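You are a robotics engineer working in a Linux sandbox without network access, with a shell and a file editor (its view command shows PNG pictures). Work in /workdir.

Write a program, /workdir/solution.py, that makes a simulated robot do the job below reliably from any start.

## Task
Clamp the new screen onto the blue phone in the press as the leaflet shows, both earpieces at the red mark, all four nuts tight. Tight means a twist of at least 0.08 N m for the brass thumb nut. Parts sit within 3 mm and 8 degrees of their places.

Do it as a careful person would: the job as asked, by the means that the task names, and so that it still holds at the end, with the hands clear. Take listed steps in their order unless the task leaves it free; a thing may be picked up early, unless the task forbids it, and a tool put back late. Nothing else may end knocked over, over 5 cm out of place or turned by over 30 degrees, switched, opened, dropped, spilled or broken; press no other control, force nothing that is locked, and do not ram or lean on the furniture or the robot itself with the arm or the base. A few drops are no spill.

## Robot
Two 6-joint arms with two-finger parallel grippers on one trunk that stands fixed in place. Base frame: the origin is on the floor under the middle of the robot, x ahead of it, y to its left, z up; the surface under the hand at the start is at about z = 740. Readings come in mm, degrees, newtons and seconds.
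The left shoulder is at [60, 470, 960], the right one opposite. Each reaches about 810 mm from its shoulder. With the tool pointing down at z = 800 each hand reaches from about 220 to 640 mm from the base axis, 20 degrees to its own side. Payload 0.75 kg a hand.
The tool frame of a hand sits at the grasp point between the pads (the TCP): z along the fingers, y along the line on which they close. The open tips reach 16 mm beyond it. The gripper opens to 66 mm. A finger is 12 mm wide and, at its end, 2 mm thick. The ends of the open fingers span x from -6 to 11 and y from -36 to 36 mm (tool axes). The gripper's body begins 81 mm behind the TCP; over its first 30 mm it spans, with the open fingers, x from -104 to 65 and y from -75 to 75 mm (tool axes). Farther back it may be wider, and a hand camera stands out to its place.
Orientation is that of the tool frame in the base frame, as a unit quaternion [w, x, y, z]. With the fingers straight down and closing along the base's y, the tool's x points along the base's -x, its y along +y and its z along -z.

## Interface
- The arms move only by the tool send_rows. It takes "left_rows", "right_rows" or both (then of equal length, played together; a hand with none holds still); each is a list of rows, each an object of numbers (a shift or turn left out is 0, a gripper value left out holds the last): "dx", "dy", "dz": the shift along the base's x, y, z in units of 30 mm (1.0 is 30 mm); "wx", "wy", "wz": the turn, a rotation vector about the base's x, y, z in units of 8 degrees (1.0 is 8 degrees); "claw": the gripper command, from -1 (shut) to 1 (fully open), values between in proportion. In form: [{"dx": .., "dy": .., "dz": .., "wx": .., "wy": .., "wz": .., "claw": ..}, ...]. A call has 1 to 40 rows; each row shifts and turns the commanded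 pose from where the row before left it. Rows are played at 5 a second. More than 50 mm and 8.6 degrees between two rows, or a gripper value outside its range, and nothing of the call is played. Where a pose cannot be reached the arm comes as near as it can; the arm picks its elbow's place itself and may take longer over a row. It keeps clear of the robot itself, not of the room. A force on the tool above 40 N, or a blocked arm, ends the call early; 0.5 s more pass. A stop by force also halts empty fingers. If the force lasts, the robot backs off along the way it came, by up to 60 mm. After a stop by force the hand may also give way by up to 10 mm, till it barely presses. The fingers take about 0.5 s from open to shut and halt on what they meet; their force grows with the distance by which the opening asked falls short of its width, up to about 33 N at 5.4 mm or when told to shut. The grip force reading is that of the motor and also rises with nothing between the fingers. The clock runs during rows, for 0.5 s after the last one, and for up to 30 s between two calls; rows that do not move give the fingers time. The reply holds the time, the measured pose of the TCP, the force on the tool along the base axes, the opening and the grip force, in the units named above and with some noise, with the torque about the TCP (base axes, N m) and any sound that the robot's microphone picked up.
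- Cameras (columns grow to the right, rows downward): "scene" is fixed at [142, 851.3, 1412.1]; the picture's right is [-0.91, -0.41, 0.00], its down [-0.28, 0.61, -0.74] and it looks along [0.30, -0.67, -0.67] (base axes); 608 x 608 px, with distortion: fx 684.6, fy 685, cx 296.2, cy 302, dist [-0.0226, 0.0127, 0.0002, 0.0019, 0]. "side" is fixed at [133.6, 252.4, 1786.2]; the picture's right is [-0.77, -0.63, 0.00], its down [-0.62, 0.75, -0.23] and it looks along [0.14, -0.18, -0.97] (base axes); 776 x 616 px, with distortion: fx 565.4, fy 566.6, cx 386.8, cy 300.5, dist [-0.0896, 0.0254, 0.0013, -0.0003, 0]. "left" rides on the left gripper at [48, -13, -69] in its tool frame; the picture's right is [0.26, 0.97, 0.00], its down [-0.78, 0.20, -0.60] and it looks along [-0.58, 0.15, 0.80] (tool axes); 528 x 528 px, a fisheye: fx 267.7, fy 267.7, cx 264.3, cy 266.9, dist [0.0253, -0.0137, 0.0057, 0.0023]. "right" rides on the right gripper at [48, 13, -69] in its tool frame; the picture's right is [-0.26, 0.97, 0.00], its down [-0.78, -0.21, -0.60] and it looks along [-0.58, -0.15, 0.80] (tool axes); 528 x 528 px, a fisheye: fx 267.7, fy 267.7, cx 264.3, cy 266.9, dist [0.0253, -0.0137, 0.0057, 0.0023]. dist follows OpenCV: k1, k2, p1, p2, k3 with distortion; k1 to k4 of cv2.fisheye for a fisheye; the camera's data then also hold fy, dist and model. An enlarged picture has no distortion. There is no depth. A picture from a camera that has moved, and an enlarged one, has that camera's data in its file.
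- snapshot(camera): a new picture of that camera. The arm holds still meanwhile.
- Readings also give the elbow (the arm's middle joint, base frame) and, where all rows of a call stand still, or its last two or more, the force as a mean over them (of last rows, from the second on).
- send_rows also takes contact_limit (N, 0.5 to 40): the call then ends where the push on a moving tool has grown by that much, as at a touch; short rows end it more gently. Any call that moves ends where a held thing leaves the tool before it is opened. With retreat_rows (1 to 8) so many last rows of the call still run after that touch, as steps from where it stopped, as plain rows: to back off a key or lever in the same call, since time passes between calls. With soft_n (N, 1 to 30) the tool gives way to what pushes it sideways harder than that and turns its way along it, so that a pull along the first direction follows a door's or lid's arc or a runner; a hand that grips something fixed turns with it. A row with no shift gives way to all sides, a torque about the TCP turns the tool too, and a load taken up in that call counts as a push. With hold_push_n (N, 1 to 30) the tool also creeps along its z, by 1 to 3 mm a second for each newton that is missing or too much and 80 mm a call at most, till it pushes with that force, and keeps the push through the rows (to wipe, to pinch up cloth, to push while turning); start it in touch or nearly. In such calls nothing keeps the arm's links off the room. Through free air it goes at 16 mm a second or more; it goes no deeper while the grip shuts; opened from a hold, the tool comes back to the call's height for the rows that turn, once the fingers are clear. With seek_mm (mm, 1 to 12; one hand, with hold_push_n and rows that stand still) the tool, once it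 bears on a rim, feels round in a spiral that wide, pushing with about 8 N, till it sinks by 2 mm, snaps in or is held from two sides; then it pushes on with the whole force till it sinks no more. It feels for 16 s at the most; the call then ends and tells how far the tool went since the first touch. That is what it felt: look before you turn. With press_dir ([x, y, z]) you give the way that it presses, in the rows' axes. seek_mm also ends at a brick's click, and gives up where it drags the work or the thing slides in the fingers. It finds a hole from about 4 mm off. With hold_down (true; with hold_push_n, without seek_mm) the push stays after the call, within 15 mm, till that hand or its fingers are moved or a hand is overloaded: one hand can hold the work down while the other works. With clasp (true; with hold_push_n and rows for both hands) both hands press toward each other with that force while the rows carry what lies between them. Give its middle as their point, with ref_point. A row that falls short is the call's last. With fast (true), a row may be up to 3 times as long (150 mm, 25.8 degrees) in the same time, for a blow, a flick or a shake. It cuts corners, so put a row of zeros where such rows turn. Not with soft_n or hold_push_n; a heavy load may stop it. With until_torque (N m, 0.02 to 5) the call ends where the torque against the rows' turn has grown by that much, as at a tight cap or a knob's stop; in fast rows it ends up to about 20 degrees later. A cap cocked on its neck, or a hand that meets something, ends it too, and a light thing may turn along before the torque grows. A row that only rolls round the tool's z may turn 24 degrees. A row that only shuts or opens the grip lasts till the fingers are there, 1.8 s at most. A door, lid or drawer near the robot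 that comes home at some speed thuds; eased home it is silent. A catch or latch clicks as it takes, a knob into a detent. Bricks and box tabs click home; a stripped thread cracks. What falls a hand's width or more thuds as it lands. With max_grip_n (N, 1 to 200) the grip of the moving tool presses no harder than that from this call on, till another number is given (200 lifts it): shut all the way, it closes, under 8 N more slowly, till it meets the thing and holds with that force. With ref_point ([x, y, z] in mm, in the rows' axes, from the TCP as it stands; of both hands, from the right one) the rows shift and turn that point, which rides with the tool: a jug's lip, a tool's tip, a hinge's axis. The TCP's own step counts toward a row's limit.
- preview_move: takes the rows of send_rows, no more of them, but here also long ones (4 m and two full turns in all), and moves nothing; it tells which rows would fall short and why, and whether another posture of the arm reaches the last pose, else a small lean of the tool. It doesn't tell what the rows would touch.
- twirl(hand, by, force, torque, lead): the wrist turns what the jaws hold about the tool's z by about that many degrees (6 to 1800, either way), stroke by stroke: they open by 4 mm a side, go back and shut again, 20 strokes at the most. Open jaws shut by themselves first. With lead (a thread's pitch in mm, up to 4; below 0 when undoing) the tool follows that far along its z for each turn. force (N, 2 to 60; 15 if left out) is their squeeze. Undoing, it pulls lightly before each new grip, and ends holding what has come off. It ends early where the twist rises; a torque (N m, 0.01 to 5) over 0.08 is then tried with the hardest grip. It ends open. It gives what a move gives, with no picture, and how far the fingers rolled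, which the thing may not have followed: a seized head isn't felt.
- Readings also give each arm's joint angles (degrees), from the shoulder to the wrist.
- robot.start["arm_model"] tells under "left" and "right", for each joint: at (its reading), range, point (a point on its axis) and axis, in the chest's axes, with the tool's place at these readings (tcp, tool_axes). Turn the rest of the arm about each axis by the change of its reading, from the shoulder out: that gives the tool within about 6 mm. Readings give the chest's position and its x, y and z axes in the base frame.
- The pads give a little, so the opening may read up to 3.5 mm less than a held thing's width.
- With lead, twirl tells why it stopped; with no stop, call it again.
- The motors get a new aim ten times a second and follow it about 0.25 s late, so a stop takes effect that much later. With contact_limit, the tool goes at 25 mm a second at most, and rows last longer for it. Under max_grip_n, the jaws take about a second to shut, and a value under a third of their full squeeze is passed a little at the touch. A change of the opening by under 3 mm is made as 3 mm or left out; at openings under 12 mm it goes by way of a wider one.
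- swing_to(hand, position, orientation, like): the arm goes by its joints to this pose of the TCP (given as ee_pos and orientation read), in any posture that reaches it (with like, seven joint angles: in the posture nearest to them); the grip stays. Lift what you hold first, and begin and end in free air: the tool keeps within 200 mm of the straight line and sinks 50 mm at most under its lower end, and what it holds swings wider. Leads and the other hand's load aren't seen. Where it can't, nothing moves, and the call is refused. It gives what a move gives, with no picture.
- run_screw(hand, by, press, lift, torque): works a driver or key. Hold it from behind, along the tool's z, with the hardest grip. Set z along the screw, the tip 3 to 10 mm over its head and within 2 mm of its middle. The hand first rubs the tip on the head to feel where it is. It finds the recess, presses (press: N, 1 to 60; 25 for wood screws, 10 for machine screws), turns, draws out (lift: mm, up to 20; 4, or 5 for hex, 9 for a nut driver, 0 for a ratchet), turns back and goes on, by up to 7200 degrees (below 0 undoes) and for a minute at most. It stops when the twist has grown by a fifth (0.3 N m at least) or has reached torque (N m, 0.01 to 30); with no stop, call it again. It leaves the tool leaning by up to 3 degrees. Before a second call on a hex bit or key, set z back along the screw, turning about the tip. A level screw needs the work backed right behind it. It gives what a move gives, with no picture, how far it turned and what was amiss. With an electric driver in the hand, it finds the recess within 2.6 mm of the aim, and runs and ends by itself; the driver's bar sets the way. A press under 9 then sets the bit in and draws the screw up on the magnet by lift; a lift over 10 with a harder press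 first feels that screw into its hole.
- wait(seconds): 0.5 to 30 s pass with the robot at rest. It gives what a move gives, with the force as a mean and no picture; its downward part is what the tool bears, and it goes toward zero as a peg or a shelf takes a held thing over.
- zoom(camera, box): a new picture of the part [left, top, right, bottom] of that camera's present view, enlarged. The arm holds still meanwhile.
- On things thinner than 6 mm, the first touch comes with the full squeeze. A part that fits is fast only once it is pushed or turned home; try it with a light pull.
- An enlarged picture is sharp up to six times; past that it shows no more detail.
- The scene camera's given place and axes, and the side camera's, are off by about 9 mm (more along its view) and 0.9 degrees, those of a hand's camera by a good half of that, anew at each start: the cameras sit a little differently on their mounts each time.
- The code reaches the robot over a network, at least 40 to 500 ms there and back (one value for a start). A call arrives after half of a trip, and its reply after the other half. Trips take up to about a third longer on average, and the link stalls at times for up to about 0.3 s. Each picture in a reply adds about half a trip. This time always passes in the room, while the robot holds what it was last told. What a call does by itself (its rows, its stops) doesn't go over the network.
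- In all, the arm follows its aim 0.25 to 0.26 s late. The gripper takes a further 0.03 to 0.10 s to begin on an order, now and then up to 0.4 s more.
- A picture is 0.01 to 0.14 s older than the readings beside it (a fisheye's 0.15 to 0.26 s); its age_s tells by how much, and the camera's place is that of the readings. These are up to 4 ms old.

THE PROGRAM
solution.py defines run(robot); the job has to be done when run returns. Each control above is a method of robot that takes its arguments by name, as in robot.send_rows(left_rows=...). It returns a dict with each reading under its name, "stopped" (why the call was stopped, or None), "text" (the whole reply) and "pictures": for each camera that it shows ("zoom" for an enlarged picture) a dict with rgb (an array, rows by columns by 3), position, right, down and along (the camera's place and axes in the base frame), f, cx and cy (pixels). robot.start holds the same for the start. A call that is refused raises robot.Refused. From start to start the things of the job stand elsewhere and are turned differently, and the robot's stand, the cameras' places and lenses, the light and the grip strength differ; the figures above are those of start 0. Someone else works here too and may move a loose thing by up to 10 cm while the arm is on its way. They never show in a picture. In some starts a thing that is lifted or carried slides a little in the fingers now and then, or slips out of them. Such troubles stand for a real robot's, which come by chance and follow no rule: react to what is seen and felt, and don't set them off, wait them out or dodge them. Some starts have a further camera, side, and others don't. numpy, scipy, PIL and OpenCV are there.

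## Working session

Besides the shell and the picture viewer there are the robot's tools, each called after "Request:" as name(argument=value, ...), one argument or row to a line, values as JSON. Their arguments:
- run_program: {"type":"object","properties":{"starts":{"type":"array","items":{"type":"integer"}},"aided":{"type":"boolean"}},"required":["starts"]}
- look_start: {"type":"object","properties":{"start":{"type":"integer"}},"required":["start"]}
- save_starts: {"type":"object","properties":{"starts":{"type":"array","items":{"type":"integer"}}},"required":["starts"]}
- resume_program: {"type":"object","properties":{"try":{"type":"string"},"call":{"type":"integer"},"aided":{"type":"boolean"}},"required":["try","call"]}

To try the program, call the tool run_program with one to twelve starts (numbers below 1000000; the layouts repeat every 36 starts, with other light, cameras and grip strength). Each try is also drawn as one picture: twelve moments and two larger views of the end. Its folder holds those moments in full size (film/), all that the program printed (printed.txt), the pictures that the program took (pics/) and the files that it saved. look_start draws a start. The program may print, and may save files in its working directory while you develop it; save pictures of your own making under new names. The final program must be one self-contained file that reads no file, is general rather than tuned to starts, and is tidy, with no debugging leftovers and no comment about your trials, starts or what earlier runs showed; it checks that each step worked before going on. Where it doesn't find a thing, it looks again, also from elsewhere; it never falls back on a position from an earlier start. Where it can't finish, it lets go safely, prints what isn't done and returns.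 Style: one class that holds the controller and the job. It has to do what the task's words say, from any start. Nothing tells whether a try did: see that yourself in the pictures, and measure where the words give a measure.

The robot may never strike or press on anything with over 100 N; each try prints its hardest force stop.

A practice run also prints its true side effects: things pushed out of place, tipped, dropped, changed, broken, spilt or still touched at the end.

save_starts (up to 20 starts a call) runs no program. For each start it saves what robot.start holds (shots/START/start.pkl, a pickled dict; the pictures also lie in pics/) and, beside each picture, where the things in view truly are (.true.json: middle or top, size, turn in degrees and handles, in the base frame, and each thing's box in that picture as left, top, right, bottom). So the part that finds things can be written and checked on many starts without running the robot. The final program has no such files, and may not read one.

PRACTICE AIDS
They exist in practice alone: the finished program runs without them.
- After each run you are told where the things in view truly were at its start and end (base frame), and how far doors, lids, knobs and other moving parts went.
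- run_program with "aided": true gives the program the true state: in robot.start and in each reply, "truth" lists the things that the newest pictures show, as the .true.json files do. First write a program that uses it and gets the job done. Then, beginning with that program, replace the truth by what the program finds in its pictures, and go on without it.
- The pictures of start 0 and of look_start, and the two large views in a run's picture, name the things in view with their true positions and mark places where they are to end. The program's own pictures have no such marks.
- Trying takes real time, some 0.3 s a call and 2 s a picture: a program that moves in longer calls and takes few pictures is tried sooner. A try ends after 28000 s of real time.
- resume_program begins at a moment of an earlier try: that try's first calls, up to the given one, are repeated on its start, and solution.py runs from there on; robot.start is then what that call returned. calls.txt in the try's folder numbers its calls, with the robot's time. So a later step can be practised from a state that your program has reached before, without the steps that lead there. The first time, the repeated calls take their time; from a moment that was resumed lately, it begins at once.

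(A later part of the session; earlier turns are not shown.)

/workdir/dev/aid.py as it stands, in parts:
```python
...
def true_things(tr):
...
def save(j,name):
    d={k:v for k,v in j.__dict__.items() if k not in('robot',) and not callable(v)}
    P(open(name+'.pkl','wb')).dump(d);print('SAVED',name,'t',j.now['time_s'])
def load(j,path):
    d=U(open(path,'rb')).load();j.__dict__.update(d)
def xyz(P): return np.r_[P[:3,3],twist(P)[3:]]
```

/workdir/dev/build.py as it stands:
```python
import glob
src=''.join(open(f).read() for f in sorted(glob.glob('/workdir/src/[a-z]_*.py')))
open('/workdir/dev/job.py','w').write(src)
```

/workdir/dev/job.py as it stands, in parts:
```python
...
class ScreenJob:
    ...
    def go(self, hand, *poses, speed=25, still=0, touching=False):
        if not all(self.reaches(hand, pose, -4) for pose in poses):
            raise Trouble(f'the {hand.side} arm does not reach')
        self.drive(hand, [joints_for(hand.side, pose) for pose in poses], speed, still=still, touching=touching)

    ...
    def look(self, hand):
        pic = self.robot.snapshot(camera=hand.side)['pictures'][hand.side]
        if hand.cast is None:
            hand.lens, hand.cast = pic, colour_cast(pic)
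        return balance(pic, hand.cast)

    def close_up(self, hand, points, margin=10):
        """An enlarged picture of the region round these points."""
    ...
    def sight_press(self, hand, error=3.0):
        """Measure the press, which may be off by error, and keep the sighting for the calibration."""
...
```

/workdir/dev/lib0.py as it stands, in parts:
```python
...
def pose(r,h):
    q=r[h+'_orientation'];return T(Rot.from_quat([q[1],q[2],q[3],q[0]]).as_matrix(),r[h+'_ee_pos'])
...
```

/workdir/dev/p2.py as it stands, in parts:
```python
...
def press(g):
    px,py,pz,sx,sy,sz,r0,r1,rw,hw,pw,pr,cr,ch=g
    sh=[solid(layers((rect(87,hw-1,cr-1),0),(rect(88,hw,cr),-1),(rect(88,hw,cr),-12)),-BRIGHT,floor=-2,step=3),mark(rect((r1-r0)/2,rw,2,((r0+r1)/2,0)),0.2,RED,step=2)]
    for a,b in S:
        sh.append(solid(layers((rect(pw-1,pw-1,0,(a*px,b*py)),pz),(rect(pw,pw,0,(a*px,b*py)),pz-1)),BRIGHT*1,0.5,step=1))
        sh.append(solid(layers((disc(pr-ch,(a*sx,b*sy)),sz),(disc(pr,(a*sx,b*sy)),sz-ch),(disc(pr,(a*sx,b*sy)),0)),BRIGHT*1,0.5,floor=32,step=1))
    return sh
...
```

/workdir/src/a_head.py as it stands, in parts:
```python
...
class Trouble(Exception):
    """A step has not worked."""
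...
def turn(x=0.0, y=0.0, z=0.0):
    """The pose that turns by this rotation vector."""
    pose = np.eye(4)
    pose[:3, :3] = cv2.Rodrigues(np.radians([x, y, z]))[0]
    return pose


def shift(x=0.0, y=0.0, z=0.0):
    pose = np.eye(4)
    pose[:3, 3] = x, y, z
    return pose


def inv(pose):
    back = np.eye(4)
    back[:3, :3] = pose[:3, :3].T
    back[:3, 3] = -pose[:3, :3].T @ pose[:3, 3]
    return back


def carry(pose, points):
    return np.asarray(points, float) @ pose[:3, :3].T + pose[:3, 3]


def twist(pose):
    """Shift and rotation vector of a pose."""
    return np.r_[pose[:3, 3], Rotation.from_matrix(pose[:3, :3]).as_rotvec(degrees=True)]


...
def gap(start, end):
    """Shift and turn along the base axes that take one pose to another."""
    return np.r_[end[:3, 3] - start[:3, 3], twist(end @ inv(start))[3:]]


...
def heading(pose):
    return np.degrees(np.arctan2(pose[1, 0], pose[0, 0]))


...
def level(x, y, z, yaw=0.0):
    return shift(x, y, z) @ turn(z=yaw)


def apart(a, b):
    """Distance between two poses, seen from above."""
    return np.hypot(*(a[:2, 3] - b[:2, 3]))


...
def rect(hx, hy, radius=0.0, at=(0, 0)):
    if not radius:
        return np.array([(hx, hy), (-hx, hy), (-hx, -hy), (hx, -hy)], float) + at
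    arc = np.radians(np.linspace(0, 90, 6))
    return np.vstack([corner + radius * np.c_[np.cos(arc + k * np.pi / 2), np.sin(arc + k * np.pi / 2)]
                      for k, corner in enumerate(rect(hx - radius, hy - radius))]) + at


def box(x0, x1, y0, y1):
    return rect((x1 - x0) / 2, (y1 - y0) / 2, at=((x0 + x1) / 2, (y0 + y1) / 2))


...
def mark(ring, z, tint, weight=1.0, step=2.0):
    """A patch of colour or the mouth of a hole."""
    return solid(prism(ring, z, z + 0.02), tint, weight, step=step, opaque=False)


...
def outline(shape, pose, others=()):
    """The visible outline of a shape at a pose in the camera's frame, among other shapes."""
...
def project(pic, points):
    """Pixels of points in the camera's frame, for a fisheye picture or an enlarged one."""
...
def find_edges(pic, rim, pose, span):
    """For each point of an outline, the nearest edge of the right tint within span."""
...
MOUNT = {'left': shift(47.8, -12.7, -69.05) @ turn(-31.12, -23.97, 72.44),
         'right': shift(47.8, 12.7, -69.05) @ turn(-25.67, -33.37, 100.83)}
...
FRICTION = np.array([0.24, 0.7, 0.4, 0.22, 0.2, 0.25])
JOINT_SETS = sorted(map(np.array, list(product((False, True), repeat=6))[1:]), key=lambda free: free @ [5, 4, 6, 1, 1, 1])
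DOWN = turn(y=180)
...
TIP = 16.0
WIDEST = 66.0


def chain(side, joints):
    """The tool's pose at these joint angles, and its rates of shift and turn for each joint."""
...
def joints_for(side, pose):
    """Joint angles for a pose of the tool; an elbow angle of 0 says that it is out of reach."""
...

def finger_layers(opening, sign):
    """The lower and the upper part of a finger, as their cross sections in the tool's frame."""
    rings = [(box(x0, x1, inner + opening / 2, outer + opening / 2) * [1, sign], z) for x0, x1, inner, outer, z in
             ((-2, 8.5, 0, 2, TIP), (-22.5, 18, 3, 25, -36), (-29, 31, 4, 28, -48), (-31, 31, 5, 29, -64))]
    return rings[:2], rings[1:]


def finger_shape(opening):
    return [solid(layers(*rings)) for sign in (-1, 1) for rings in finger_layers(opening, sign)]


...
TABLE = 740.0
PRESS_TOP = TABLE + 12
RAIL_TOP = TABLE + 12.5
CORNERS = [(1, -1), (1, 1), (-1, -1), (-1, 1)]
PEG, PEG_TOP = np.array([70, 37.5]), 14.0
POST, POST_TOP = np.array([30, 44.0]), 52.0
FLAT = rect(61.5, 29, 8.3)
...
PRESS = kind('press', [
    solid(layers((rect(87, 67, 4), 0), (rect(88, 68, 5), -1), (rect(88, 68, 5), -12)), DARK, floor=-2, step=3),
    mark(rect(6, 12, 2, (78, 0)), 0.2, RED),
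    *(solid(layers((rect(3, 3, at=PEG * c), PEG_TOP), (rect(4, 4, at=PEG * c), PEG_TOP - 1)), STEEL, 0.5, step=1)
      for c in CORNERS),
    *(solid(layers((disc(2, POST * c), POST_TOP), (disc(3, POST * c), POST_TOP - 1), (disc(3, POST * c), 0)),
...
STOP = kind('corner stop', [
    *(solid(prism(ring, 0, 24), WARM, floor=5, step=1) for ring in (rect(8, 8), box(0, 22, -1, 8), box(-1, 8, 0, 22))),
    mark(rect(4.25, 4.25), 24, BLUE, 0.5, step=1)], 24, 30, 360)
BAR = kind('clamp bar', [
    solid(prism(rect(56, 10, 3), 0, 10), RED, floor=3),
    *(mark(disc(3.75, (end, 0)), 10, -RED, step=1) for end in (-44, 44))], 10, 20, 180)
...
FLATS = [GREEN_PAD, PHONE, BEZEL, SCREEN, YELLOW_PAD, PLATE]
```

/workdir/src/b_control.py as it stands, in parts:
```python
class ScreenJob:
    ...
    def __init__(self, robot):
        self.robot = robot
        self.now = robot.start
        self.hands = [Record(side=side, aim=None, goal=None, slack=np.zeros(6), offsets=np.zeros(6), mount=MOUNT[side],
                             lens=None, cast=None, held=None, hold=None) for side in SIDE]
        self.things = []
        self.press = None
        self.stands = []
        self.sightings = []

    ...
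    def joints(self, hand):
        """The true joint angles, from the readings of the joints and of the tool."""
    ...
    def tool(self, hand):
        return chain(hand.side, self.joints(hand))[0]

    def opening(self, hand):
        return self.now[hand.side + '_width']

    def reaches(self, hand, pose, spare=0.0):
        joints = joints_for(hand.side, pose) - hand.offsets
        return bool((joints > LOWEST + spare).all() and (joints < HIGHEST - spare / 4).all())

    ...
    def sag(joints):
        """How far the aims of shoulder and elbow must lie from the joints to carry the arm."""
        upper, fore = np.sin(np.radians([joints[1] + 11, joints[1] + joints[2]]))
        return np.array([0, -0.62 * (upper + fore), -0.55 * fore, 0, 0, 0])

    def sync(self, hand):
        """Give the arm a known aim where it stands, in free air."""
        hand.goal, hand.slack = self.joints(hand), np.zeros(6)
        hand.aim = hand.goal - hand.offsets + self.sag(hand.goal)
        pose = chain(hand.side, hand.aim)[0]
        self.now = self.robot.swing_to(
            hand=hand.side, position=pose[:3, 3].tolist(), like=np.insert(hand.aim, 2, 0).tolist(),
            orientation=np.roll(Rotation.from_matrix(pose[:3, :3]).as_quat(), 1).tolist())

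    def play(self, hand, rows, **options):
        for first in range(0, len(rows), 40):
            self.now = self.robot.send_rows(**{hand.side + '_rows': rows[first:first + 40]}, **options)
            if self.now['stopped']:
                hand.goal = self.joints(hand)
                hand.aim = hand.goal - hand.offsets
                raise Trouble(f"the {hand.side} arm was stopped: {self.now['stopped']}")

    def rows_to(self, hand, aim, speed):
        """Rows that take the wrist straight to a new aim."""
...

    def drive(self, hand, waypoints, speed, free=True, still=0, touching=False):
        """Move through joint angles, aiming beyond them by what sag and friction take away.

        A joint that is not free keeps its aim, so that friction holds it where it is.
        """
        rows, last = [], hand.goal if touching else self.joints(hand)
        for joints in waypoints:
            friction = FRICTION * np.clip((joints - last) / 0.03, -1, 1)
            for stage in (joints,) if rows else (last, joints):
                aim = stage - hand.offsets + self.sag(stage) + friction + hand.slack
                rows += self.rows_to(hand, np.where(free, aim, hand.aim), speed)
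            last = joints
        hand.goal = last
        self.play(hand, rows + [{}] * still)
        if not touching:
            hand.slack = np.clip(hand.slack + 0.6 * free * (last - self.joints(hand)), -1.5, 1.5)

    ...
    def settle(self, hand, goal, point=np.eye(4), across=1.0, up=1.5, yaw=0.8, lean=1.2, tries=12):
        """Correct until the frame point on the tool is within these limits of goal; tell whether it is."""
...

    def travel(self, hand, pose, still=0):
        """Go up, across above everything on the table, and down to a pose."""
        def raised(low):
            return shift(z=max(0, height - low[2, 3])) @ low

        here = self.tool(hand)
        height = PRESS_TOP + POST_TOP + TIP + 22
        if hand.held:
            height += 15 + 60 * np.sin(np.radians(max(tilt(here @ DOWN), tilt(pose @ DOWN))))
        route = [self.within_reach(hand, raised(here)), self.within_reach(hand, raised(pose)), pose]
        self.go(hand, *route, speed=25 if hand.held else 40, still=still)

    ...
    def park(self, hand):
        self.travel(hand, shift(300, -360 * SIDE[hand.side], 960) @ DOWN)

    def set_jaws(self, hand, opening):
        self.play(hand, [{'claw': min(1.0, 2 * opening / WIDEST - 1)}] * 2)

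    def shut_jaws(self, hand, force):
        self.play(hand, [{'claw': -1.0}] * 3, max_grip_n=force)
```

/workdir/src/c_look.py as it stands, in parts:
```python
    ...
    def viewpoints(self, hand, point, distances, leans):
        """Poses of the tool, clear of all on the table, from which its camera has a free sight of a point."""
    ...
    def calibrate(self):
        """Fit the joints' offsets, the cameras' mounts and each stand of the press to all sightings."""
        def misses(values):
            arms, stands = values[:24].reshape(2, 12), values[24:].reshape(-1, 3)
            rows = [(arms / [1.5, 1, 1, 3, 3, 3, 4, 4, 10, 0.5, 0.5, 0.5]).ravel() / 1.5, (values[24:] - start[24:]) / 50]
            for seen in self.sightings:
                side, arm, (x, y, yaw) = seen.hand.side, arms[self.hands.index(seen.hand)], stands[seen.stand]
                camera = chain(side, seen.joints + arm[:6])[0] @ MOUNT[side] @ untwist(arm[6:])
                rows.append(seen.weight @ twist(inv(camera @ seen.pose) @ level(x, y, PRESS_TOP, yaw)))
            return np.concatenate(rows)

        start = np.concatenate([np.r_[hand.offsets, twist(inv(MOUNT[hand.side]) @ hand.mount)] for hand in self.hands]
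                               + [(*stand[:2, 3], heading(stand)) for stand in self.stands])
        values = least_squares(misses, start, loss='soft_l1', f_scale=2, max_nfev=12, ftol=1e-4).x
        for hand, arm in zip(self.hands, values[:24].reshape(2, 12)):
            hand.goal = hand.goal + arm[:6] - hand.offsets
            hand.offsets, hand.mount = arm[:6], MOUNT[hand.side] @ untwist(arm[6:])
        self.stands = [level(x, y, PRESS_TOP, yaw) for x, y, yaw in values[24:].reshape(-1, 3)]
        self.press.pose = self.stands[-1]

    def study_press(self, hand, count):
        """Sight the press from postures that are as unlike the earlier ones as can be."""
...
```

```bash
cd /workdir; cat > src/e_handle.py <<'E'
    # ------------------------------------------------------------------ handling

    def neighbours(self, thing, pose):
        """The things that may hide a part of one at this pose."""
        return [other for other in [self.press, *self.things] if other is not thing
                and apart(other.pose, pose) < (110 if other.kind in (PRESS, BAR, *FLATS) or thing.kind in (BAR, *FLATS) else 45)]

    def locate(self, hand, thing, error=5.0):
        """Look for a thing near where it is believed to lie; tell whether it is there."""
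        points = carry(thing.pose, np.vstack([body.points for body in thing.kind.shape]))
        pic = self.look(hand) if thing.kind in FLATS else self.close_up(hand, points, 10 + 2 * error)
        spans = [span for span in (8, 5, 3, 2, 1.2, 0.8, 0.6) if span <= error]
        seen = self.measure(hand, [pic], thing.kind.shape, thing.pose, [error, error, 1, 0.4, 0.4, error],
                            self.neighbours(thing, thing.pose), spans=spans)
        self.note('locate', hand, thing, [pic], seen)
        if seen.share < 0.5:
            return False
        thing.pose = level(*seen.place[:3, 3], heading(seen.place))
        return True

    def check_hold(self, hand, error=2.0):
        """Measure how the held thing sits in the fingers."""
        thing, guess = hand.held, self.tool(hand) @ hand.hold
        points = carry(guess, np.vstack([body.points for body in thing.kind.shape]))
        pic = self.look(hand) if thing.kind in (BAR, *FLATS) else self.close_up(hand, points, 20)
        spans = [span for span in (8, 5, 3, 2, 1.2, 0.8, 0.6) if span <= 1.5 * error]
        seen = self.measure(hand, [pic], thing.kind.shape, guess, np.array([1, 1, 1, 1.5, 1.5, 1]) * error, spans=spans)
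        self.note('hold', hand, thing, [pic], seen)
        if seen.share < 0.5:
            return False
        hand.hold = hand.mount @ seen.pose
        return True

    def note(self, *args):
        pass

    def pick(self, hand, thing, grip):
        kind = thing.kind
        self.set_jaws(hand, WIDEST)
        self.travel(hand, shift(z=40) @ thing.pose @ grip, still=2)
        if not self.locate(hand, thing):
            raise Trouble(f'the {kind.name} is not where it was')
        self.set_jaws(hand, kind.width + 14)
        goal = thing.pose @ grip
        self.go(hand, shift(z=kind.height + 3) @ goal)
        self.settle(hand, shift(z=kind.height + 3) @ goal @ TIPS, TIPS, across=2, up=4, yaw=1.5, lean=1.5, tries=4)
        self.go(hand, goal, speed=10)
        self.settle(hand, goal @ TIPS, TIPS, across=1.0, up=1.2, yaw=0.8)
        self.shut_jaws(hand, 12)
        hand.held, hand.hold = thing, inv(self.tool(hand)) @ thing.pose
        print('shut', self.opening(hand), self.now[hand.side + '_finger_force'], twist(inv(grip) @ inv(hand.hold)))
        self.go(hand, shift(z=35) @ goal, speed=10, still=2)
        if not self.check_hold(hand):
            raise Trouble(f'the {kind.name} is not in the fingers')

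    def held_at(self, hand):
        return self.tool(hand) @ hand.hold

    def steer(self, hand, *poses, speed=4, still=0):
        """Move the held thing through these poses, also where it touches."""
        self.go(hand, *(pose @ inv(hand.hold) for pose in poses), speed=speed, still=still, touching=True)

    def release(self, hand):
        thing = hand.held
        thing.pose = self.held_at(hand)
        hand.held = None
        self.set_jaws(hand, thing.kind.width + 9)
        self.go(hand, shift(z=50) @ self.tool(hand), speed=15)

E
python3 - <<'E'
s=open('/workdir/src/a_head.py').read()
s=s.replace("WIDEST = 66.0\n","TIPS = shift(3.25, 0, TIP)\nWIDEST = 66.0\n")
s=s.replace('''def finger_layers(''','''def grip_at(x, y, z, yaw=0.0, lean=0.0):
    """The tool's pose that has the point between its fingertips at x, y, z."""
    return level(x, y, z, yaw) @ turn(y=lean) @ DOWN @ inv(TIPS)


def finger_layers(''')
open('/workdir/src/a_head.py','w').write(s)
E
cat >> dev/aid.py <<'E'
def drawfit(pic,shape,pose,others=(),k=1.5):
    im=cv2.resize(np.ascontiguousarray(pic['rgb'][:,:,::-1]),None,fx=k,fy=k,interpolation=cv2.INTER_CUBIC)
    rim=outline(shape,pose,others)
    if len(rim.points)<2: return im
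    miss,rows,scale,strength,seen=find_edges(pic,rim,pose,0.6)
    for p,m,s,sc in zip(project(pic,carry(pose,rim.points)),miss,strength,scale):
        q=(p+0.5)*k-0.5
        if 0<=q[0]<im.shape[1] and 0<=q[1]<im.shape[0]:
            cv2.circle(im,(int(q[0]*16),int(q[1]*16)),18,(0,255,0) if s>0.3 and abs(m)<max(0.9,0.5*sc) else (255,0,255),-1,cv2.LINE_AA,4)
    return im
class Dev(ScreenJob):
    n=0
    def measure(self,hand,pics,shape,guess,spread,others=(),**o):
        seen=super().measure(hand,pics,shape,guess,spread,others,**o)
        camera=self.camera(hand);seen.guess=guess
        seen.others=[(finger_shape(self.opening(hand)),inv(hand.mount))]+[(t.kind.shape,inv(camera)@t.pose) for t in others]
        return seen
    def note(self,tag,hand,thing,pics,seen):
        Dev.n+=1;os.makedirs('fits',exist_ok=True)
        im=drawfit(pics[0],thing.kind.shape,seen.pose,seen.others)
        cv2.putText(im,f'{Dev.n} {tag} {thing.kind.name} {seen.share:.2f} t{self.now["time_s"]:.0f}',(5,22),0,0.7,(0,255,255),2)
        cv2.imwrite(f'fits/{Dev.n:03d}.jpg',im,[cv2.IMWRITE_JPEG_QUALITY,88])
        print(f'  [{Dev.n}] t{self.now["time_s"]:.0f} {tag} {thing.kind.name} share {seen.share:.2f} hits {seen.hits:.0f} moved',twist(inv(seen.guess)@seen.place),'sd',np.sqrt(np.diag(np.linalg.inv(seen.info))))
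    def snap(self,hand,tag,points=None):
        Dev.n+=1;os.makedirs('fits',exist_ok=True)
        pic=self.look(hand) if points is None else self.close_up(hand,points)
        im=cv2.resize(np.ascontiguousarray(pic['rgb'][:,:,::-1]),None,fx=1.5,fy=1.5,interpolation=cv2.INTER_CUBIC)
        cv2.putText(im,f'{Dev.n} {tag}',(5,22),0,0.7,(0,255,255),2);cv2.imwrite(f'fits/{Dev.n:03d}.jpg',im)
E
cat > dev/fits.py <<'E'
import sys,glob,cv2,numpy as np
run=glob.glob(f'/workdir/runs/{sys.argv[1]}*')[0];F=sorted(glob.glob(run+'/fits/*.jpg'))
if len(sys.argv)>2:
    N=[]
    for a in sys.argv[2].split(','):
        N+=list(range(int(a.split('-')[0]),int(a.split('-')[-1])+1))
    F=[f'{run}/fits/{n:03d}.jpg' for n in N]
ims=[cv2.imread(f) for f in F];ims=[i for i in ims if i is not None];n=len(ims);cols=min(n,2) if n<=4 else 3 if n<=6 else 4 if n<=12 else 5;size=min(792,1700//cols)
ims=[cv2.resize(i,(size,size),interpolation=cv2.INTER_AREA) for i in ims]
while len(ims)%cols: ims.append(np.zeros_like(ims[0]))
cv2.imwrite('/tmp/a.png',np.vstack([np.hstack(ims[i:i+cols]) for i in range(0,len(ims),cols)]))
E
python3 dev/build.py
cat > solution.py <<'E'
import sys; sys.path.insert(0,'/workdir/dev')
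from aid import *
def run(robot):
    j=Dev(robot);load(j,'/workdir/runs/012_start10/cal.pkl');h=j.hands[0];h.lens=j.look(h)
    stops=[t for t in j.things if t.kind is STOP]
    for t,c in zip(stops,CORNERS):
        yaw={(1,1):180,(-1,-1):0,(1,-1):90,(-1,1):-90}[c]
        slot=lambda:j.press.pose@level(*PEG*c,0,yaw)
        opts=[]
        for lean in (0,10,-10,20,-20,30,-30):
            for flip in (0,180):
                g=grip_at(3.5,7,9,flip,lean) if yaw%180==0 else grip_at(7,3.5,9,90+flip,lean)
                if all(j.reaches(h,shift(z=z)@p@g,8) for z in(0,40) for p in (t.pose,slot())): opts.append((abs(lean),flip,g))
        print(c,[o[:2] for o in opts]);g=opts[0][2]
        j.pick(h,t,g)
        j.travel(h,slot()@shift(z=30)@inv(h.hold),still=2)
        j.check_hold(h);print(j.sight_press(h),xyz(j.press.pose))
        S=slot()
        j.go(h,S@shift(z=18)@inv(h.hold),speed=10)
        print('settle',j.settle(h,S@shift(z=18),h.hold,0.6,1.5,0.6),twist(inv(S)@j.held_at(h)))
        h.goal=j.joints(h)
        for z in (8,3,-3):
            j.steer(h,S@shift(z=z));print(z,twist(inv(S)@j.held_at(h)),j.now['left_force'])
        j.check_hold(h);print(twist(inv(S)@j.held_at(h)))
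        j.release(h);t.pose=S;j.set_jaws(h,66)
        j.locate(h,t);print('placed',twist(inv(S)@t.pose))
    save(j,'stops')
E
```

```text
(no output)
```

Request:
resume_program(
  try="012_start10",
  call=42,
  aided=true,
)

```text
start 10: the program ran to its end; ended at 300 s after 101 calls; force stops 0; side effects: none; picture: runs/015_start10/film.png
truly, at the start (base frame, mm): screen press middle [419.0, 52.0, 772.0], turned -88.0 degrees; orange corner stop middle [289.0, 162.0, 752.0], turned 157.0 degrees; orange corner stop middle [376.0, 216.0, 752.0], turned -177.0 degrees; orange corner stop middle [270.0, 41.0, 752.0], turned -91.0 degrees; orange corner stop middle [383.0, 357.0, 752.0], turned -140.0 degrees; green rubber pad middle [511.0, 357.0, 754.0], turned -92.0 degrees; open blue phone middle [508.0, 271.0, 757.0], turned -92.0 degrees; white screen bezel middle [504.0, 185.0, 754.0], turned -92.0 degrees; new phone screen middle [520.0, -105.0, 754.0], turned -87.0 degrees; yellow rubber pad middle [525.0, -191.0, 756.0], turned -87.0 degrees; pressure plate middle [530.0, -277.0, 758.0], turned -87.0 degrees; red clamp bar middle [263.0, -114.0, 745.0], turned -93.0 degrees; red clamp bar middle [364.0, -326.0, 745.0], turned 11.0 degrees; brass thumb nut middle [280.0, -16.0, 747.0], turned -24.0 degrees; brass thumb nut middle [330.0, -60.0, 747.0], turned -145.0 degrees; brass thumb nut middle [328.0, -147.0, 747.0], turned 61.0 degrees
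truly, at the end (base frame, mm): screen press middle [419.0, 52.0, 772.0], turned -88.0 degrees; orange corner stop middle [480.0, 25.0, 773.0], turned -88.0 degrees; orange corner stop middle [479.0, 82.0, 773.0], turned -1.0 degrees; orange corner stop middle [357.0, 19.0, 766.0], turned -178.0 degrees; orange corner stop middle [355.0, 80.0, 766.0], turned 92.0 degrees; green rubber pad middle [511.0, 357.0, 754.0], turned -92.0 degrees; open blue phone middle [508.0, 271.0, 757.0], turned -92.0 degrees; white screen bezel middle [504.0, 185.0, 754.0], turned -92.0 degrees; new phone screen middle [520.0, -105.0, 754.0], turned -87.0 degrees; yellow rubber pad middle [525.0, -191.0, 756.0], turned -87.0 degrees; pressure plate middle [530.0, -277.0, 758.0], turned -87.0 degrees; red clamp bar middle [263.0, -114.0, 745.0], turned -93.0 degrees; red clamp bar middle [364.0, -326.0, 745.0], turned 11.0 degrees; brass thumb nut middle [280.0, -16.0, 747.0], turned -24.0 degrees; brass thumb nut middle [330.0, -60.0, 747.0], turned -145.0 degrees; brass thumb nut middle [328.0, -147.0, 747.0], turned 61.0 degrees
rner stop share 0.39 hits 69 moved [ 0.88  0.41  0.62 -0.29 -0.14 -0.72] sd [0.19 0.11 0.54 0.31 0.38 0.3 ]
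placed [0. 0. 0. 0. 0. 0.]
(-1, -1) [(0, 0), (0, 180), (10, 0), (10, 180), (10, 0), (10, 180), (20, 0), (20, 180), (20, 0), (20, 180), (30, 0)]
  [11] t234 locate corner stop share 1.00 hits 179 moved [ 1.93 -4.05 -3.45 -0.13 -0.04 -0.08] sd [0.13 0.07 0.22 0.21 0.31 0.13]
shut 29.4 9.5 [ 2.5   0.19 -0.1  -0.36  0.27 -0.59]
  [12] t244 hold corner stop share 0.96 hits 124 moved [-0.88  0.31  0.01 -0.07 -0.36  0.02] sd [0.24 0.09 0.24 0.28 0.46 0.14]
  [13] t249 hold corner stop share 0.98 hits 127 moved [-0.17 -0.01  0.29 -0.08  0.07 -0.02] sd [0.23 0.09 0.24 0.27 0.45 0.14]
True [422.66  52.58 752.     0.     0.     1.87]
settle True [ 0.34 -0.41 17.76 -0.21 -0.09  0.1 ]
8 [ 0.93  0.32 11.05 -0.07 -0.29  0.02] [1.3, -1.1, 5.7]
3 [ 0.51 -0.23 10.06 -0.21 -0.35 -0.05] [0.5, 0.0, 8.8]
-3 [ 0.46  0.2   2.55 -0.12 -0.25 -0.09] [-2.5, 2.9, 9.1]
  [14] t262 hold corner stop share 0.95 hits 118 moved [-0.71  0.07  0.74  0.1   3.97  0.09] sd [0.27 0.09 0.26 0.28 0.45 0.15]
[-0.25  0.27  3.29 -0.01  3.72 -0.01]
  [15] t266 locate corner stop share 1.00 hits 179 moved [-0.04  0.12 -1.35  0.08 -0.03 -0.09] sd [0.13 0.07 0.22 0.2  0.31 0.12]
placed [-0.04  0.12 -1.35  0.    0.   -0.09]
(-1, 1) [(0, 0), (0, 180), (10, 0), (10, 180), (10, 0), (10, 180), (20, 180), (20, 0), (30, 0), (30, 180), (30, 0), (30, 180)]
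  [16] t273 locate corner stop share 1.00 hits 158 moved [ 3.56 -2.32 -2.06 -0.07 -0.03 -0.46] sd [0.08 0.12 0.2  0.3  0.22 0.16]
shut 29.4 10.2 [ 1.13 -1.92 -0.6   0.41  0.31  0.05]
  [17] t283 hold corner stop share 0.92 hits 110 moved [ 1.97 -0.75  0.28 -0.11  0.06 -0.06] sd [0.12 0.21 0.22 0.4  0.32 0.22]
  [18] t289 hold corner stop share 0.97 hits 115 moved [ 0.06 -0.11  0.15 -0.02 -0.05  0.01] sd [0.13 0.21 0.23 0.4  0.32 0.22]
True [422.65  52.6  752.     0.     0.     1.86]
settle True [-0.02  0.53 19.18  0.28  0.04  0.06]
8 [-0.06  0.1  11.08  0.09  0.14  0.14] [-0.1, -0.7, 7.5]
3 [ 0.34 -0.07  3.2   0.07  0.14  0.12] [1.5, -1.2, 4.4]
-3 [-0.07 -0.18 -0.69  0.03  0.21  0.12] [-0.3, 0.6, 8.5]
  [19] t296 hold corner stop share 0.98 hits 117 moved [-0.07 -0.15  0.15 -0.49  0.22  0.  ] sd [0.12 0.21 0.23 0.4  0.32 0.22]
[-0.13 -0.34 -0.54 -0.46  0.43  0.12]
  [20] t300 locate corner stop share 1.00 hits 158 moved [-0.01 -0.6  -1.14  0.02  0.16  0.08] sd [0.08 0.13 0.21 0.3  0.22 0.15]
placed [-0.01 -0.6  -1.14  0.    0.    0.08]
SAVED stops t 299.9
```

```bash
cd /workdir; cat runs/015*/printed.txt; python3 dev/fits.py 015
```

```text
(1, -1) [(20, 0), (20, 180), (30, 0), (30, 180)]
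  [1] t147 locate corner stop share 1.00 hits 175 moved [ 3.27  2.83 -2.99  0.05 -0.09 -0.19] sd [0.11 0.09 0.24 0.25 0.27 0.16]
shut 29.4 9.9 [-1.02 -2.24  0.54 -0.01  0.08 -0.2 ]
  [2] t157 hold corner stop share 1.00 hits 161 moved [ 2.08  0.14  0.06  0.22  0.1  -0.2 ] sd [0.13 0.11 0.19 0.3  0.38 0.17]
  [3] t167 hold corner stop share 1.00 hits 159 moved [ 0.07 -0.3  -4.51 -1.95 -0.08 -0.2 ] sd [0.12 0.11 0.2  0.31 0.36 0.17]
True [422.72  52.48 752.     0.     0.     1.89]
settle True [ 0.5   0.48 17.92  0.56 -0.14  0.05]
8 [-1.4  -1.51 11.93 -0.2   0.61 -0.11] [1.2, -0.7, 6.2]
3 [-1.52 -1.74 11.87 -0.35  0.57 -0.22] [1.7, -1.3, 9.8]
-3 [-1.29 -4.17 10.81 -0.74  0.65 -0.35] [-6.6, 8.7, 13.6]
  [4] t175 hold corner stop share 1.00 hits 151 moved [ 0.2   2.08  0.93  5.34 -0.32  0.29] sd [0.14 0.14 0.21 0.37 0.42 0.15]
[-1.07 -2.08 11.7   4.6   0.32 -0.09]
  [5] t180 locate corner stop share 0.65 hits 100 moved [3.71 4.99 2.9  0.03 0.28 2.34] sd [0.13 0.16 0.4  0.38 0.33 0.3 ]
placed [3.71 4.99 2.9  0.   0.   2.34]
(1, 1) [(0, 0), (0, 180), (10, 0), (10, 180), (20, 0), (20, 180), (30, 0), (30, 180)]
  [6] t188 locate corner stop share 1.00 hits 178 moved [ 2.88  1.2  -2.34  0.04  0.02 -0.34] sd [0.13 0.07 0.22 0.21 0.31 0.13]
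shut 29.4 10.1 [-0.86 -0.14  0.04 -0.23 -0.28 -0.28]
  [7] t197 hold corner stop share 0.93 hits 131 moved [ 0.45  0.06 -0.04  0.25 -0.38 -0.03] sd [0.19 0.08 0.2  0.27 0.42 0.14]
  [8] t204 hold corner stop share 0.98 hits 139 moved [-0.05 -0.04  0.12 -0.08  0.11  0.01] sd [0.18 0.08 0.2  0.27 0.42 0.14]
False [422.72  52.48 752.     0.     0.     1.89]
settle True [ 0.46 -0.61 18.95 -0.24 -0.   -0.2 ]
8 [-1.59  3.03 13.44  0.72  0.48  0.39] [2.7, -2.8, 3.4]
3 [-1.02  1.02 11.61  0.36  0.16  0.38] [0.0, 0.8, 8.6]
-3 [-1.97  1.58 10.57  0.53  0.51  0.3 ] [2.7, -2.7, 11.2]
  [9] t219 hold corner stop share 0.97 hits 137 moved [ 1.09 -0.55  1.08 -2.22 -2.77  0.65] sd [0.17 0.09 0.19 0.28 0.42 0.13]
[-0.86  1.02 11.63 -1.68 -2.28  0.95]
  [10] t224 locate corner stop share 0.39 hits 69 moved [ 0.88  0.41  0.62 -0.29 -0.14 -0.72] sd [0.19 0.11 0.54 0.31 0.38 0.3 ]
placed [0. 0. 0. 0. 0. 0.]
(-1, -1) [(0, 0), (0, 180), (10, 0), (10, 180), (10, 0), (10, 180), (20, 0), (20, 180), (20, 0), (20, 180), (30, 0)]
  [11] t234 locate corner stop share 1.00 hits 179 moved [ 1.93 -4.05 -3.45 -0.13 -0.04 -0.08] sd [0.13 0.07 0.22 0.21 0.31 0.13]
shut 29.4 9.5 [ 2.5   0.19 -0.1  -0.36  0.27 -0.59]
  [12] t244 hold corner stop share 0.96 hits 124 moved [-0.88  0.31  0.01 -0.07 -0.36  0.02] sd [0.24 0.09 0.24 0.28 0.46 0.14]
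  [13] t249 hold corner stop share 0.98 hits 127 moved [-0.17 -0.01  0.29 -0.08  0.07 -0.02] sd [0.23 0.09 0.24 0.27 0.45 0.14]
True [422.66  52.58 752.     0.     0.     1.87]
settle True [ 0.34 -0.41 17.76 -0.21 -0.09  0.1 ]
8 [ 0.93  0.32 11.05 -0.07 -0.29  0.02] [1.3, -1.1, 5.7]
3 [ 0.51 -0.23 10.06 -0.21 -0.35 -0.05] [0.5, 0.0, 8.8]
-3 [ 0.46  0.2   2.55 -0.12 -0.25 -0.09] [-2.5, 2.9, 9.1]
  [14] t262 hold corner stop share 0.95 hits 118 moved [-0.71  0.07  0.74  0.1   3.97  0.09] sd [0.27 0.09 0.26 0.28 0.45 0.15]
[-0.25  0.27  3.29 -0.01  3.72 -0.01]
  [15] t266 locate corner stop share 1.00 hits 179 moved [-0.04  0.12 -1.35  0.08 -0.03 -0.09] sd [0.13 0.07 0.22 0.2  0.31 0.12]
placed [-0.04  0.12 -1.35  0.    0.   -0.09]
(-1, 1) [(0, 0), (0, 180), (10, 0), (10, 180), (10, 0), (10, 180), (20, 180), (20, 0), (30, 0), (30, 180), (30, 0), (30, 180)]
  [16] t273 locate corner stop share 1.00 hits 158 moved [ 3.56 -2.32 -2.06 -0.07 -0.03 -0.46] sd [0.08 0.12 0.2  0.3  0.22 0.16]
shut 29.4 10.2 [ 1.13 -1.92 -0.6   0.41  0.31  0.05]
  [17] t283 hold corner stop share 0.92 hits 110 moved [ 1.97 -0.75  0.28 -0.11  0.06 -0.06] sd [0.12 0.21 0.22 0.4  0.32 0.22]
  [18] t289 hold corner stop share 0.97 hits 115 moved [ 0.06 -0.11  0.15 -0.02 -0.05  0.01] sd [0.13 0.21 0.23 0.4  0.32 0.22]
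True [422.65  52.6  752.     0.     0.     1.86]
settle True [-0.02  0.53 19.18  0.28  0.04  0.06]
8 [-0.06  0.1  11.08  0.09  0.14  0.14] [-0.1, -0.7, 7.5]
3 [ 0.34 -0.07  3.2   0.07  0.14  0.12] [1.5, -1.2, 4.4]
-3 [-0.07 -0.18 -0.69  0.03  0.21  0.12] [-0.3, 0.6, 8.5]
  [19] t296 hold corner stop share 0.98 hits 117 moved [-0.07 -0.15  0.15 -0.49  0.22  0.  ] sd [0.12 0.21 0.23 0.4  0.32 0.22]
[-0.13 -0.34 -0.54 -0.46  0.43  0.12]
  [20] t300 locate corner stop share 1.00 hits 158 moved [-0.01 -0.6  -1.14  0.02  0.16  0.08] sd [0.08 0.13 0.21 0.3  0.22 0.15]
placed [-0.01 -0.6  -1.14  0.    0.    0.08]
SAVED stops t 299.9
```

View /tmp/a.png

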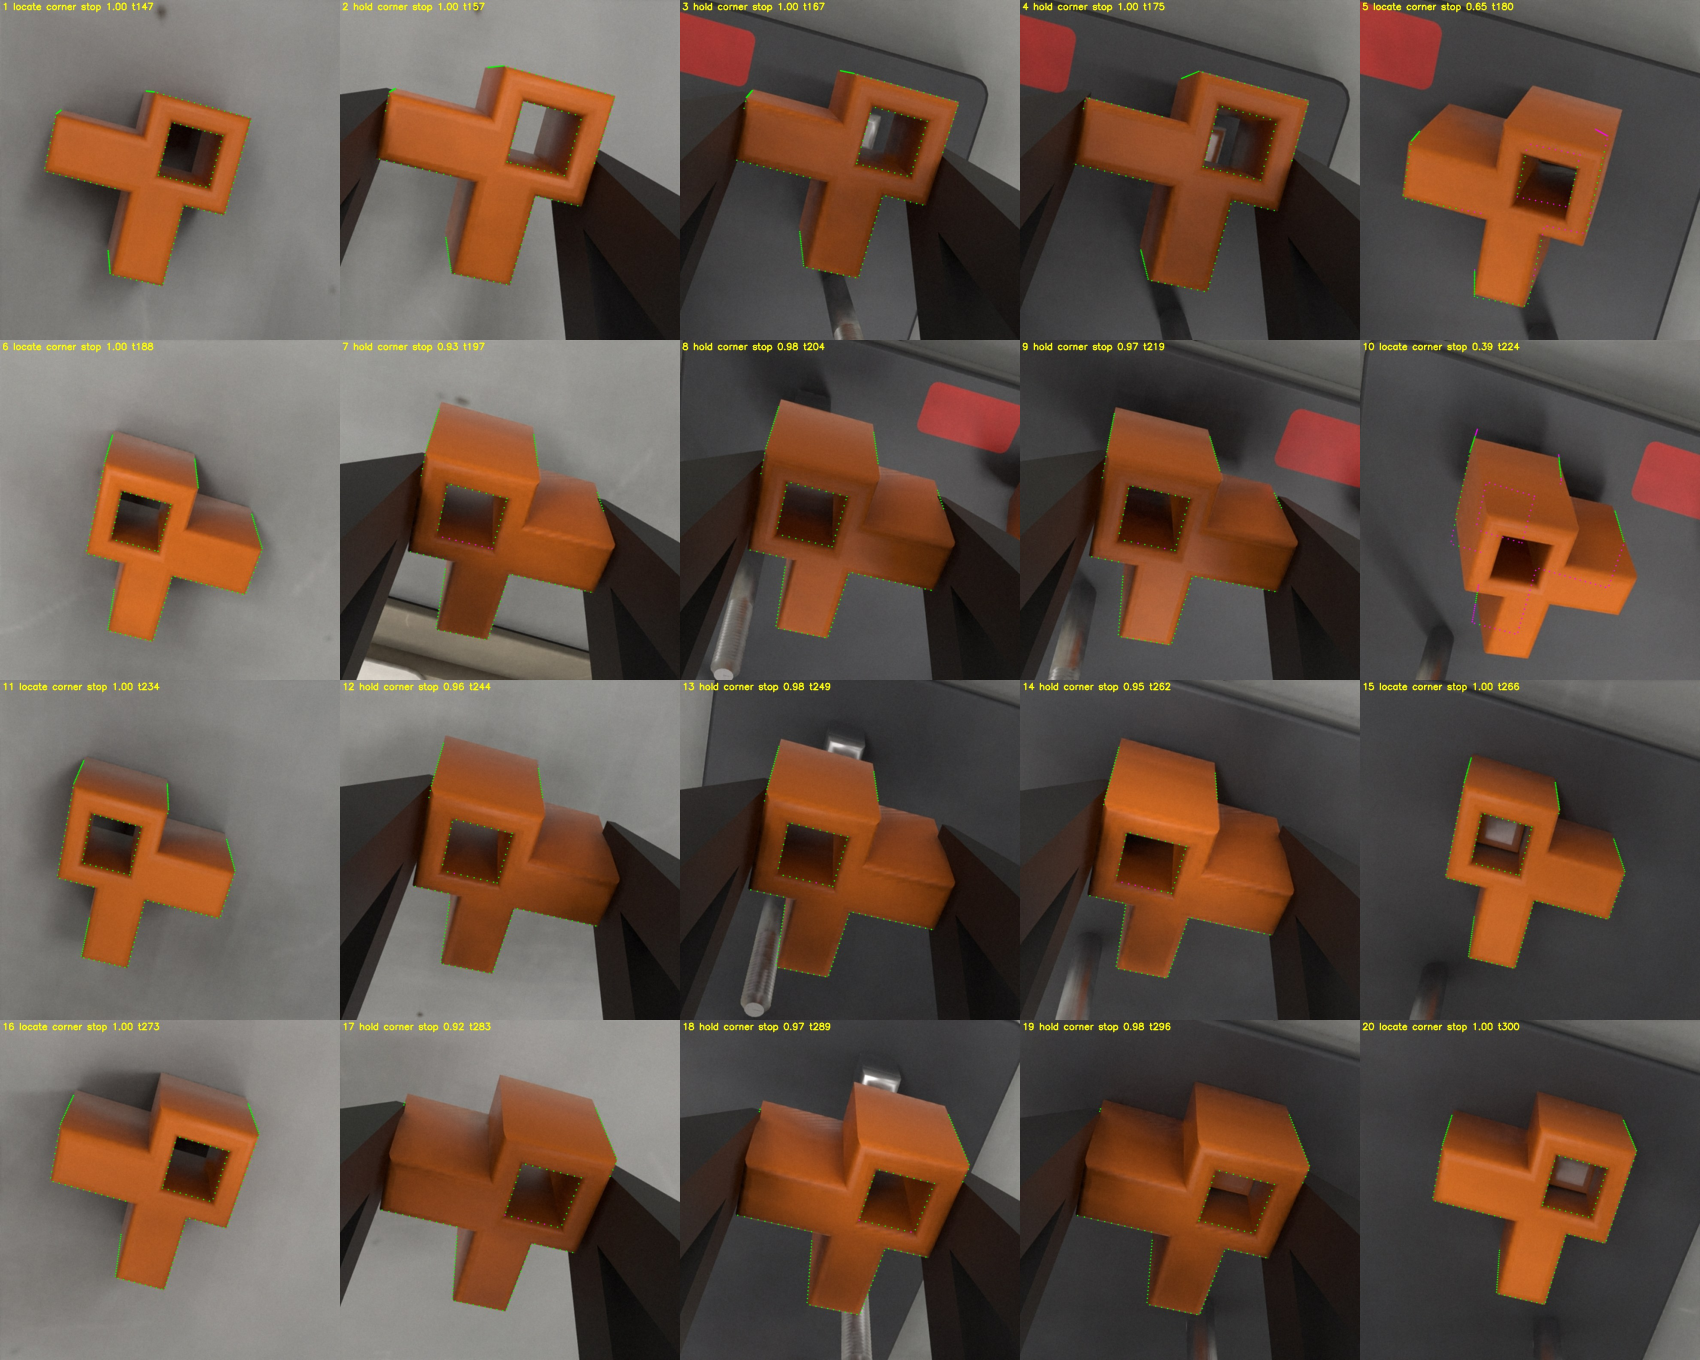

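```bash
cd /workdir; python3 - <<'E'
s=open('src/a_head.py').read()
s=s.replace("PRESS_TOP = TABLE + 12\n","PRESS_TOP = TABLE + 13.7\n")
s=s.replace("np.array([70, 37.5]), 14.0","np.array([70, 37.5]), 13.5").replace("np.array([30, 44.0]), 52.0","np.array([30, 44.0]), 51.6")
s=s.replace("for ring in (rect(8, 8), box(0, 22, -1, 8), box(-1, 8, 0, 22))),\n    mark(rect(4.25, 4.25)","for ring in (rect(7.9, 7.9), box(0, 21.9, -0.9, 7.9), box(-0.9, 7.9, 0, 21.9))),\n    mark(rect(4.35, 4.35)")
open('src/a_head.py','w').write(s)
s=open('src/b_control.py').read()
a=s.index("    def drive(self");b=s.index("    def travel(self")
s=s[:a]+'''    def drive(self, hand, waypoints, speed, free=True, still=0, urge=0.0):
        """Move through joint angles, aiming beyond them by what sag and friction take away.

        A joint that is not free keeps its aim, so that friction holds it where it is.
        """
        rows, last = [], self.joints(hand)
        for joints in waypoints:
            friction = (FRICTION + urge) * np.clip((joints - last) / 0.03, -1, 1)
            for stage in (joints,) if rows else (last, joints):
                aim = stage - hand.offsets + self.sag(stage) + friction + hand.slack
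                rows += self.rows_to(hand, np.where(free, aim, hand.aim), speed)
            last = joints
        self.play(hand, rows + [{}] * still)

    def go(self, hand, *poses, speed=25, still=0, touching=False):
        """Move through poses; from a move in free air, learn how far each joint falls short."""
        if not all(self.reaches(hand, pose, -4) for pose in poses):
            raise Trouble(f'the {hand.side} arm does not reach')
        waypoints = [self.joints(hand)] + [joints_for(hand.side, pose) for pose in poses]
        self.drive(hand, waypoints[1:], speed, still=still)
        if not touching:
            moved = np.abs(waypoints[-1] - waypoints[-2]) > 0.8
            hand.slack += 0.3 * moved * np.clip(waypoints[-1] - self.joints(hand), -0.7, 0.7)

    def rates(self, hand, point):
        """How fast each joint shifts and turns the frame point on the tool."""
        pose, rates = chain(hand.side, self.joints(hand))
        rates[:3] += np.radians(np.cross(rates[3:].T, pose[:3, :3] @ point[:3, 3])).T
        return rates

    def settle(self, hand, goal, point, across=1.0, up=1.5, yaw=0.8, lean=1.2, tries=12):
        """Bring the frame point on the tool within these limits of goal, by as few joints as will do."""
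        limits, urge = np.array([across, across, up, lean, lean, yaw]), np.zeros(6)
        for _ in range(tries):
            joints, rates = self.joints(hand), self.rates(hand, point) / limits[:, None]
            miss = gap(self.tool(hand) @ point, goal) / limits
            if np.abs(miss).max() < 1:
                return
            for free in JOINT_SETS:
                step = np.zeros(6)
                step[free] = np.linalg.lstsq(rates[:, free], miss, rcond=None)[0]
                if np.abs(miss - rates @ step).max() < 0.7:
                    break
            self.drive(hand, [joints + step], 10, free, urge=urge)
            stuck = (self.joints(hand) - joints) * np.sign(step) < 0.4 * np.abs(step)
            urge = np.where(free, (urge + 0.1) * stuck, urge)

    def ease(self, hand, point, *steps, speed=3):
        """Shift the aim of the frame point on the tool step by step, with shoulder and wrist alone.

        The arm is soft, so that what a step cannot go becomes a light push.
        """
        rates, rows = self.rates(hand, point), []
        for step in steps:
            change = np.zeros(6)
            change[[1, 3, 4, 5]] = np.linalg.solve(rates[np.ix_([0, 1, 2, 5], [1, 3, 4, 5])], np.r_[step, 0])
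            rows += self.rows_to(hand, hand.aim + change, speed)
        self.play(hand, rows)

    def lower(self, hand, point, depth):
        """Go straight down from rest, with shoulder and wrist alone."""
        step = np.zeros(6)
        step[[1, 3, 4]] = np.linalg.solve(self.rates(hand, point)[:3, [1, 3, 4]], [0, 0, -depth])
        self.drive(hand, [self.joints(hand) + step], 3, np.abs(step) > 0.15)

'''+s[b:]
s=s.replace("aim=None, goal=None, ","aim=None, ")
s=s.replace("""        hand.goal, hand.slack = self.joints(hand), np.zeros(6)
        hand.aim = hand.goal - hand.offsets + self.sag(hand.goal)
""","""        joints = self.joints(hand) - hand.offsets
        hand.aim, hand.slack = joints + self.sag(joints), np.zeros(6)
""")
s=s.replace("""                hand.goal = self.joints(hand)
                hand.aim = hand.goal - hand.offsets
""","""                hand.aim = self.joints(hand) - hand.offsets
""")
open('src/b_control.py','w').write(s)
s=open('src/c_look.py').read()
s=s.replace("            hand.goal = hand.goal + arm[:6] - hand.offsets\n","")
open('src/c_look.py','w').write(s)
s=open('src/e_handle.py').read()
s=s.replace("self.shut_jaws(hand, 12)","self.shut_jaws(hand, 12 if kind in FLATS else 30)")
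open('src/e_handle.py','w').write(s)
E
python3 dev/build.py
cat > solution.py <<'E'
import sys; sys.path.insert(0,'/workdir/dev')
from aid import *
def run(robot):
    j=Dev(robot);T=true_things(robot.start['truth'])
    j.press=T[0];j.stands=[T[0].pose];t0=time.time()
    for h in j.hands: j.sync(h);j.park(h)
    for h in j.hands[::-1]:
        v=min(j.viewpoints(h,j.press.pose[:3,3],(260,),(0,14,28)),key=lambda p:np.abs(joints_for(h.side,p)-j.joints(h)).sum())
        j.travel(h,v,still=2);print(j.sight_press(h,15),h.offsets)
        j.study_press(h,6);print(h.side,h.offsets,twist(inv(MOUNT[h.side])@h.mount),xyz(j.press.pose),time.time()-t0)
        j.park(h)
    j.things=T[1:];save(j,'cal')
    h=j.hands[0];P0=j.press.pose;P1=level(385,20,PRESS_TOP,0)
    G=[grip_at(-50.5,41,3,y) for y in(90,-90)];print([joints_for('left',P0@g) for g in G])
    g=[g for g in G if j.reaches(h,P0@g,8) and j.reaches(h,P1@g,8)][0]
    j.travel(h,shift(z=60)@P0@g,still=2);j.snap(h,'hover');j.go(h,P0@g,speed=10);j.settle(h,P0@g@TIPS,TIPS);j.snap(h,'down')
    j.shut_jaws(h,200);print(j.opening(h),j.now['left_finger_force']);j.snap(h,'shut')
    hold=inv(j.tool(h))@P0;d=gap(P0,P1)
    for s in np.linspace(0,1,9)[1:]:
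        P=level(*(P0[:3,3]+s*d[:3]),heading(P0)+s*d[5]);j.go(h,P@inv(hold),speed=4,touching=True,still=2)
        print(gap(P,j.tool(h)@hold),j.now['left_mean force'],j.now['left_moment'],j.opening(h))
    j.snap(h,'dragged');j.press.pose=level(*(j.tool(h)@hold)[:2,3],PRESS_TOP,heading(j.tool(h)@hold));print(xyz(j.press.pose))
    j.go(h,j.tool(h),touching=True);j.set_jaws(h,66);j.go(h,shift(z=70)@j.tool(h));j.stands.append(j.press.pose)
    for h in j.hands:
        v=min(j.viewpoints(h,j.press.pose[:3,3],(260,),(0,14,28)),key=lambda p:np.abs(joints_for(h.side,p)-j.joints(h)).sum())
        j.travel(h,v,still=2);print(j.sight_press(h,15),xyz(j.press.pose));j.study_press(h,3);print(h.side,h.offsets,twist(inv(MOUNT[h.side])@h.mount),xyz(j.press.pose));j.park(h)
    save(j,'dragged')
E
```

```text
(no output)
```

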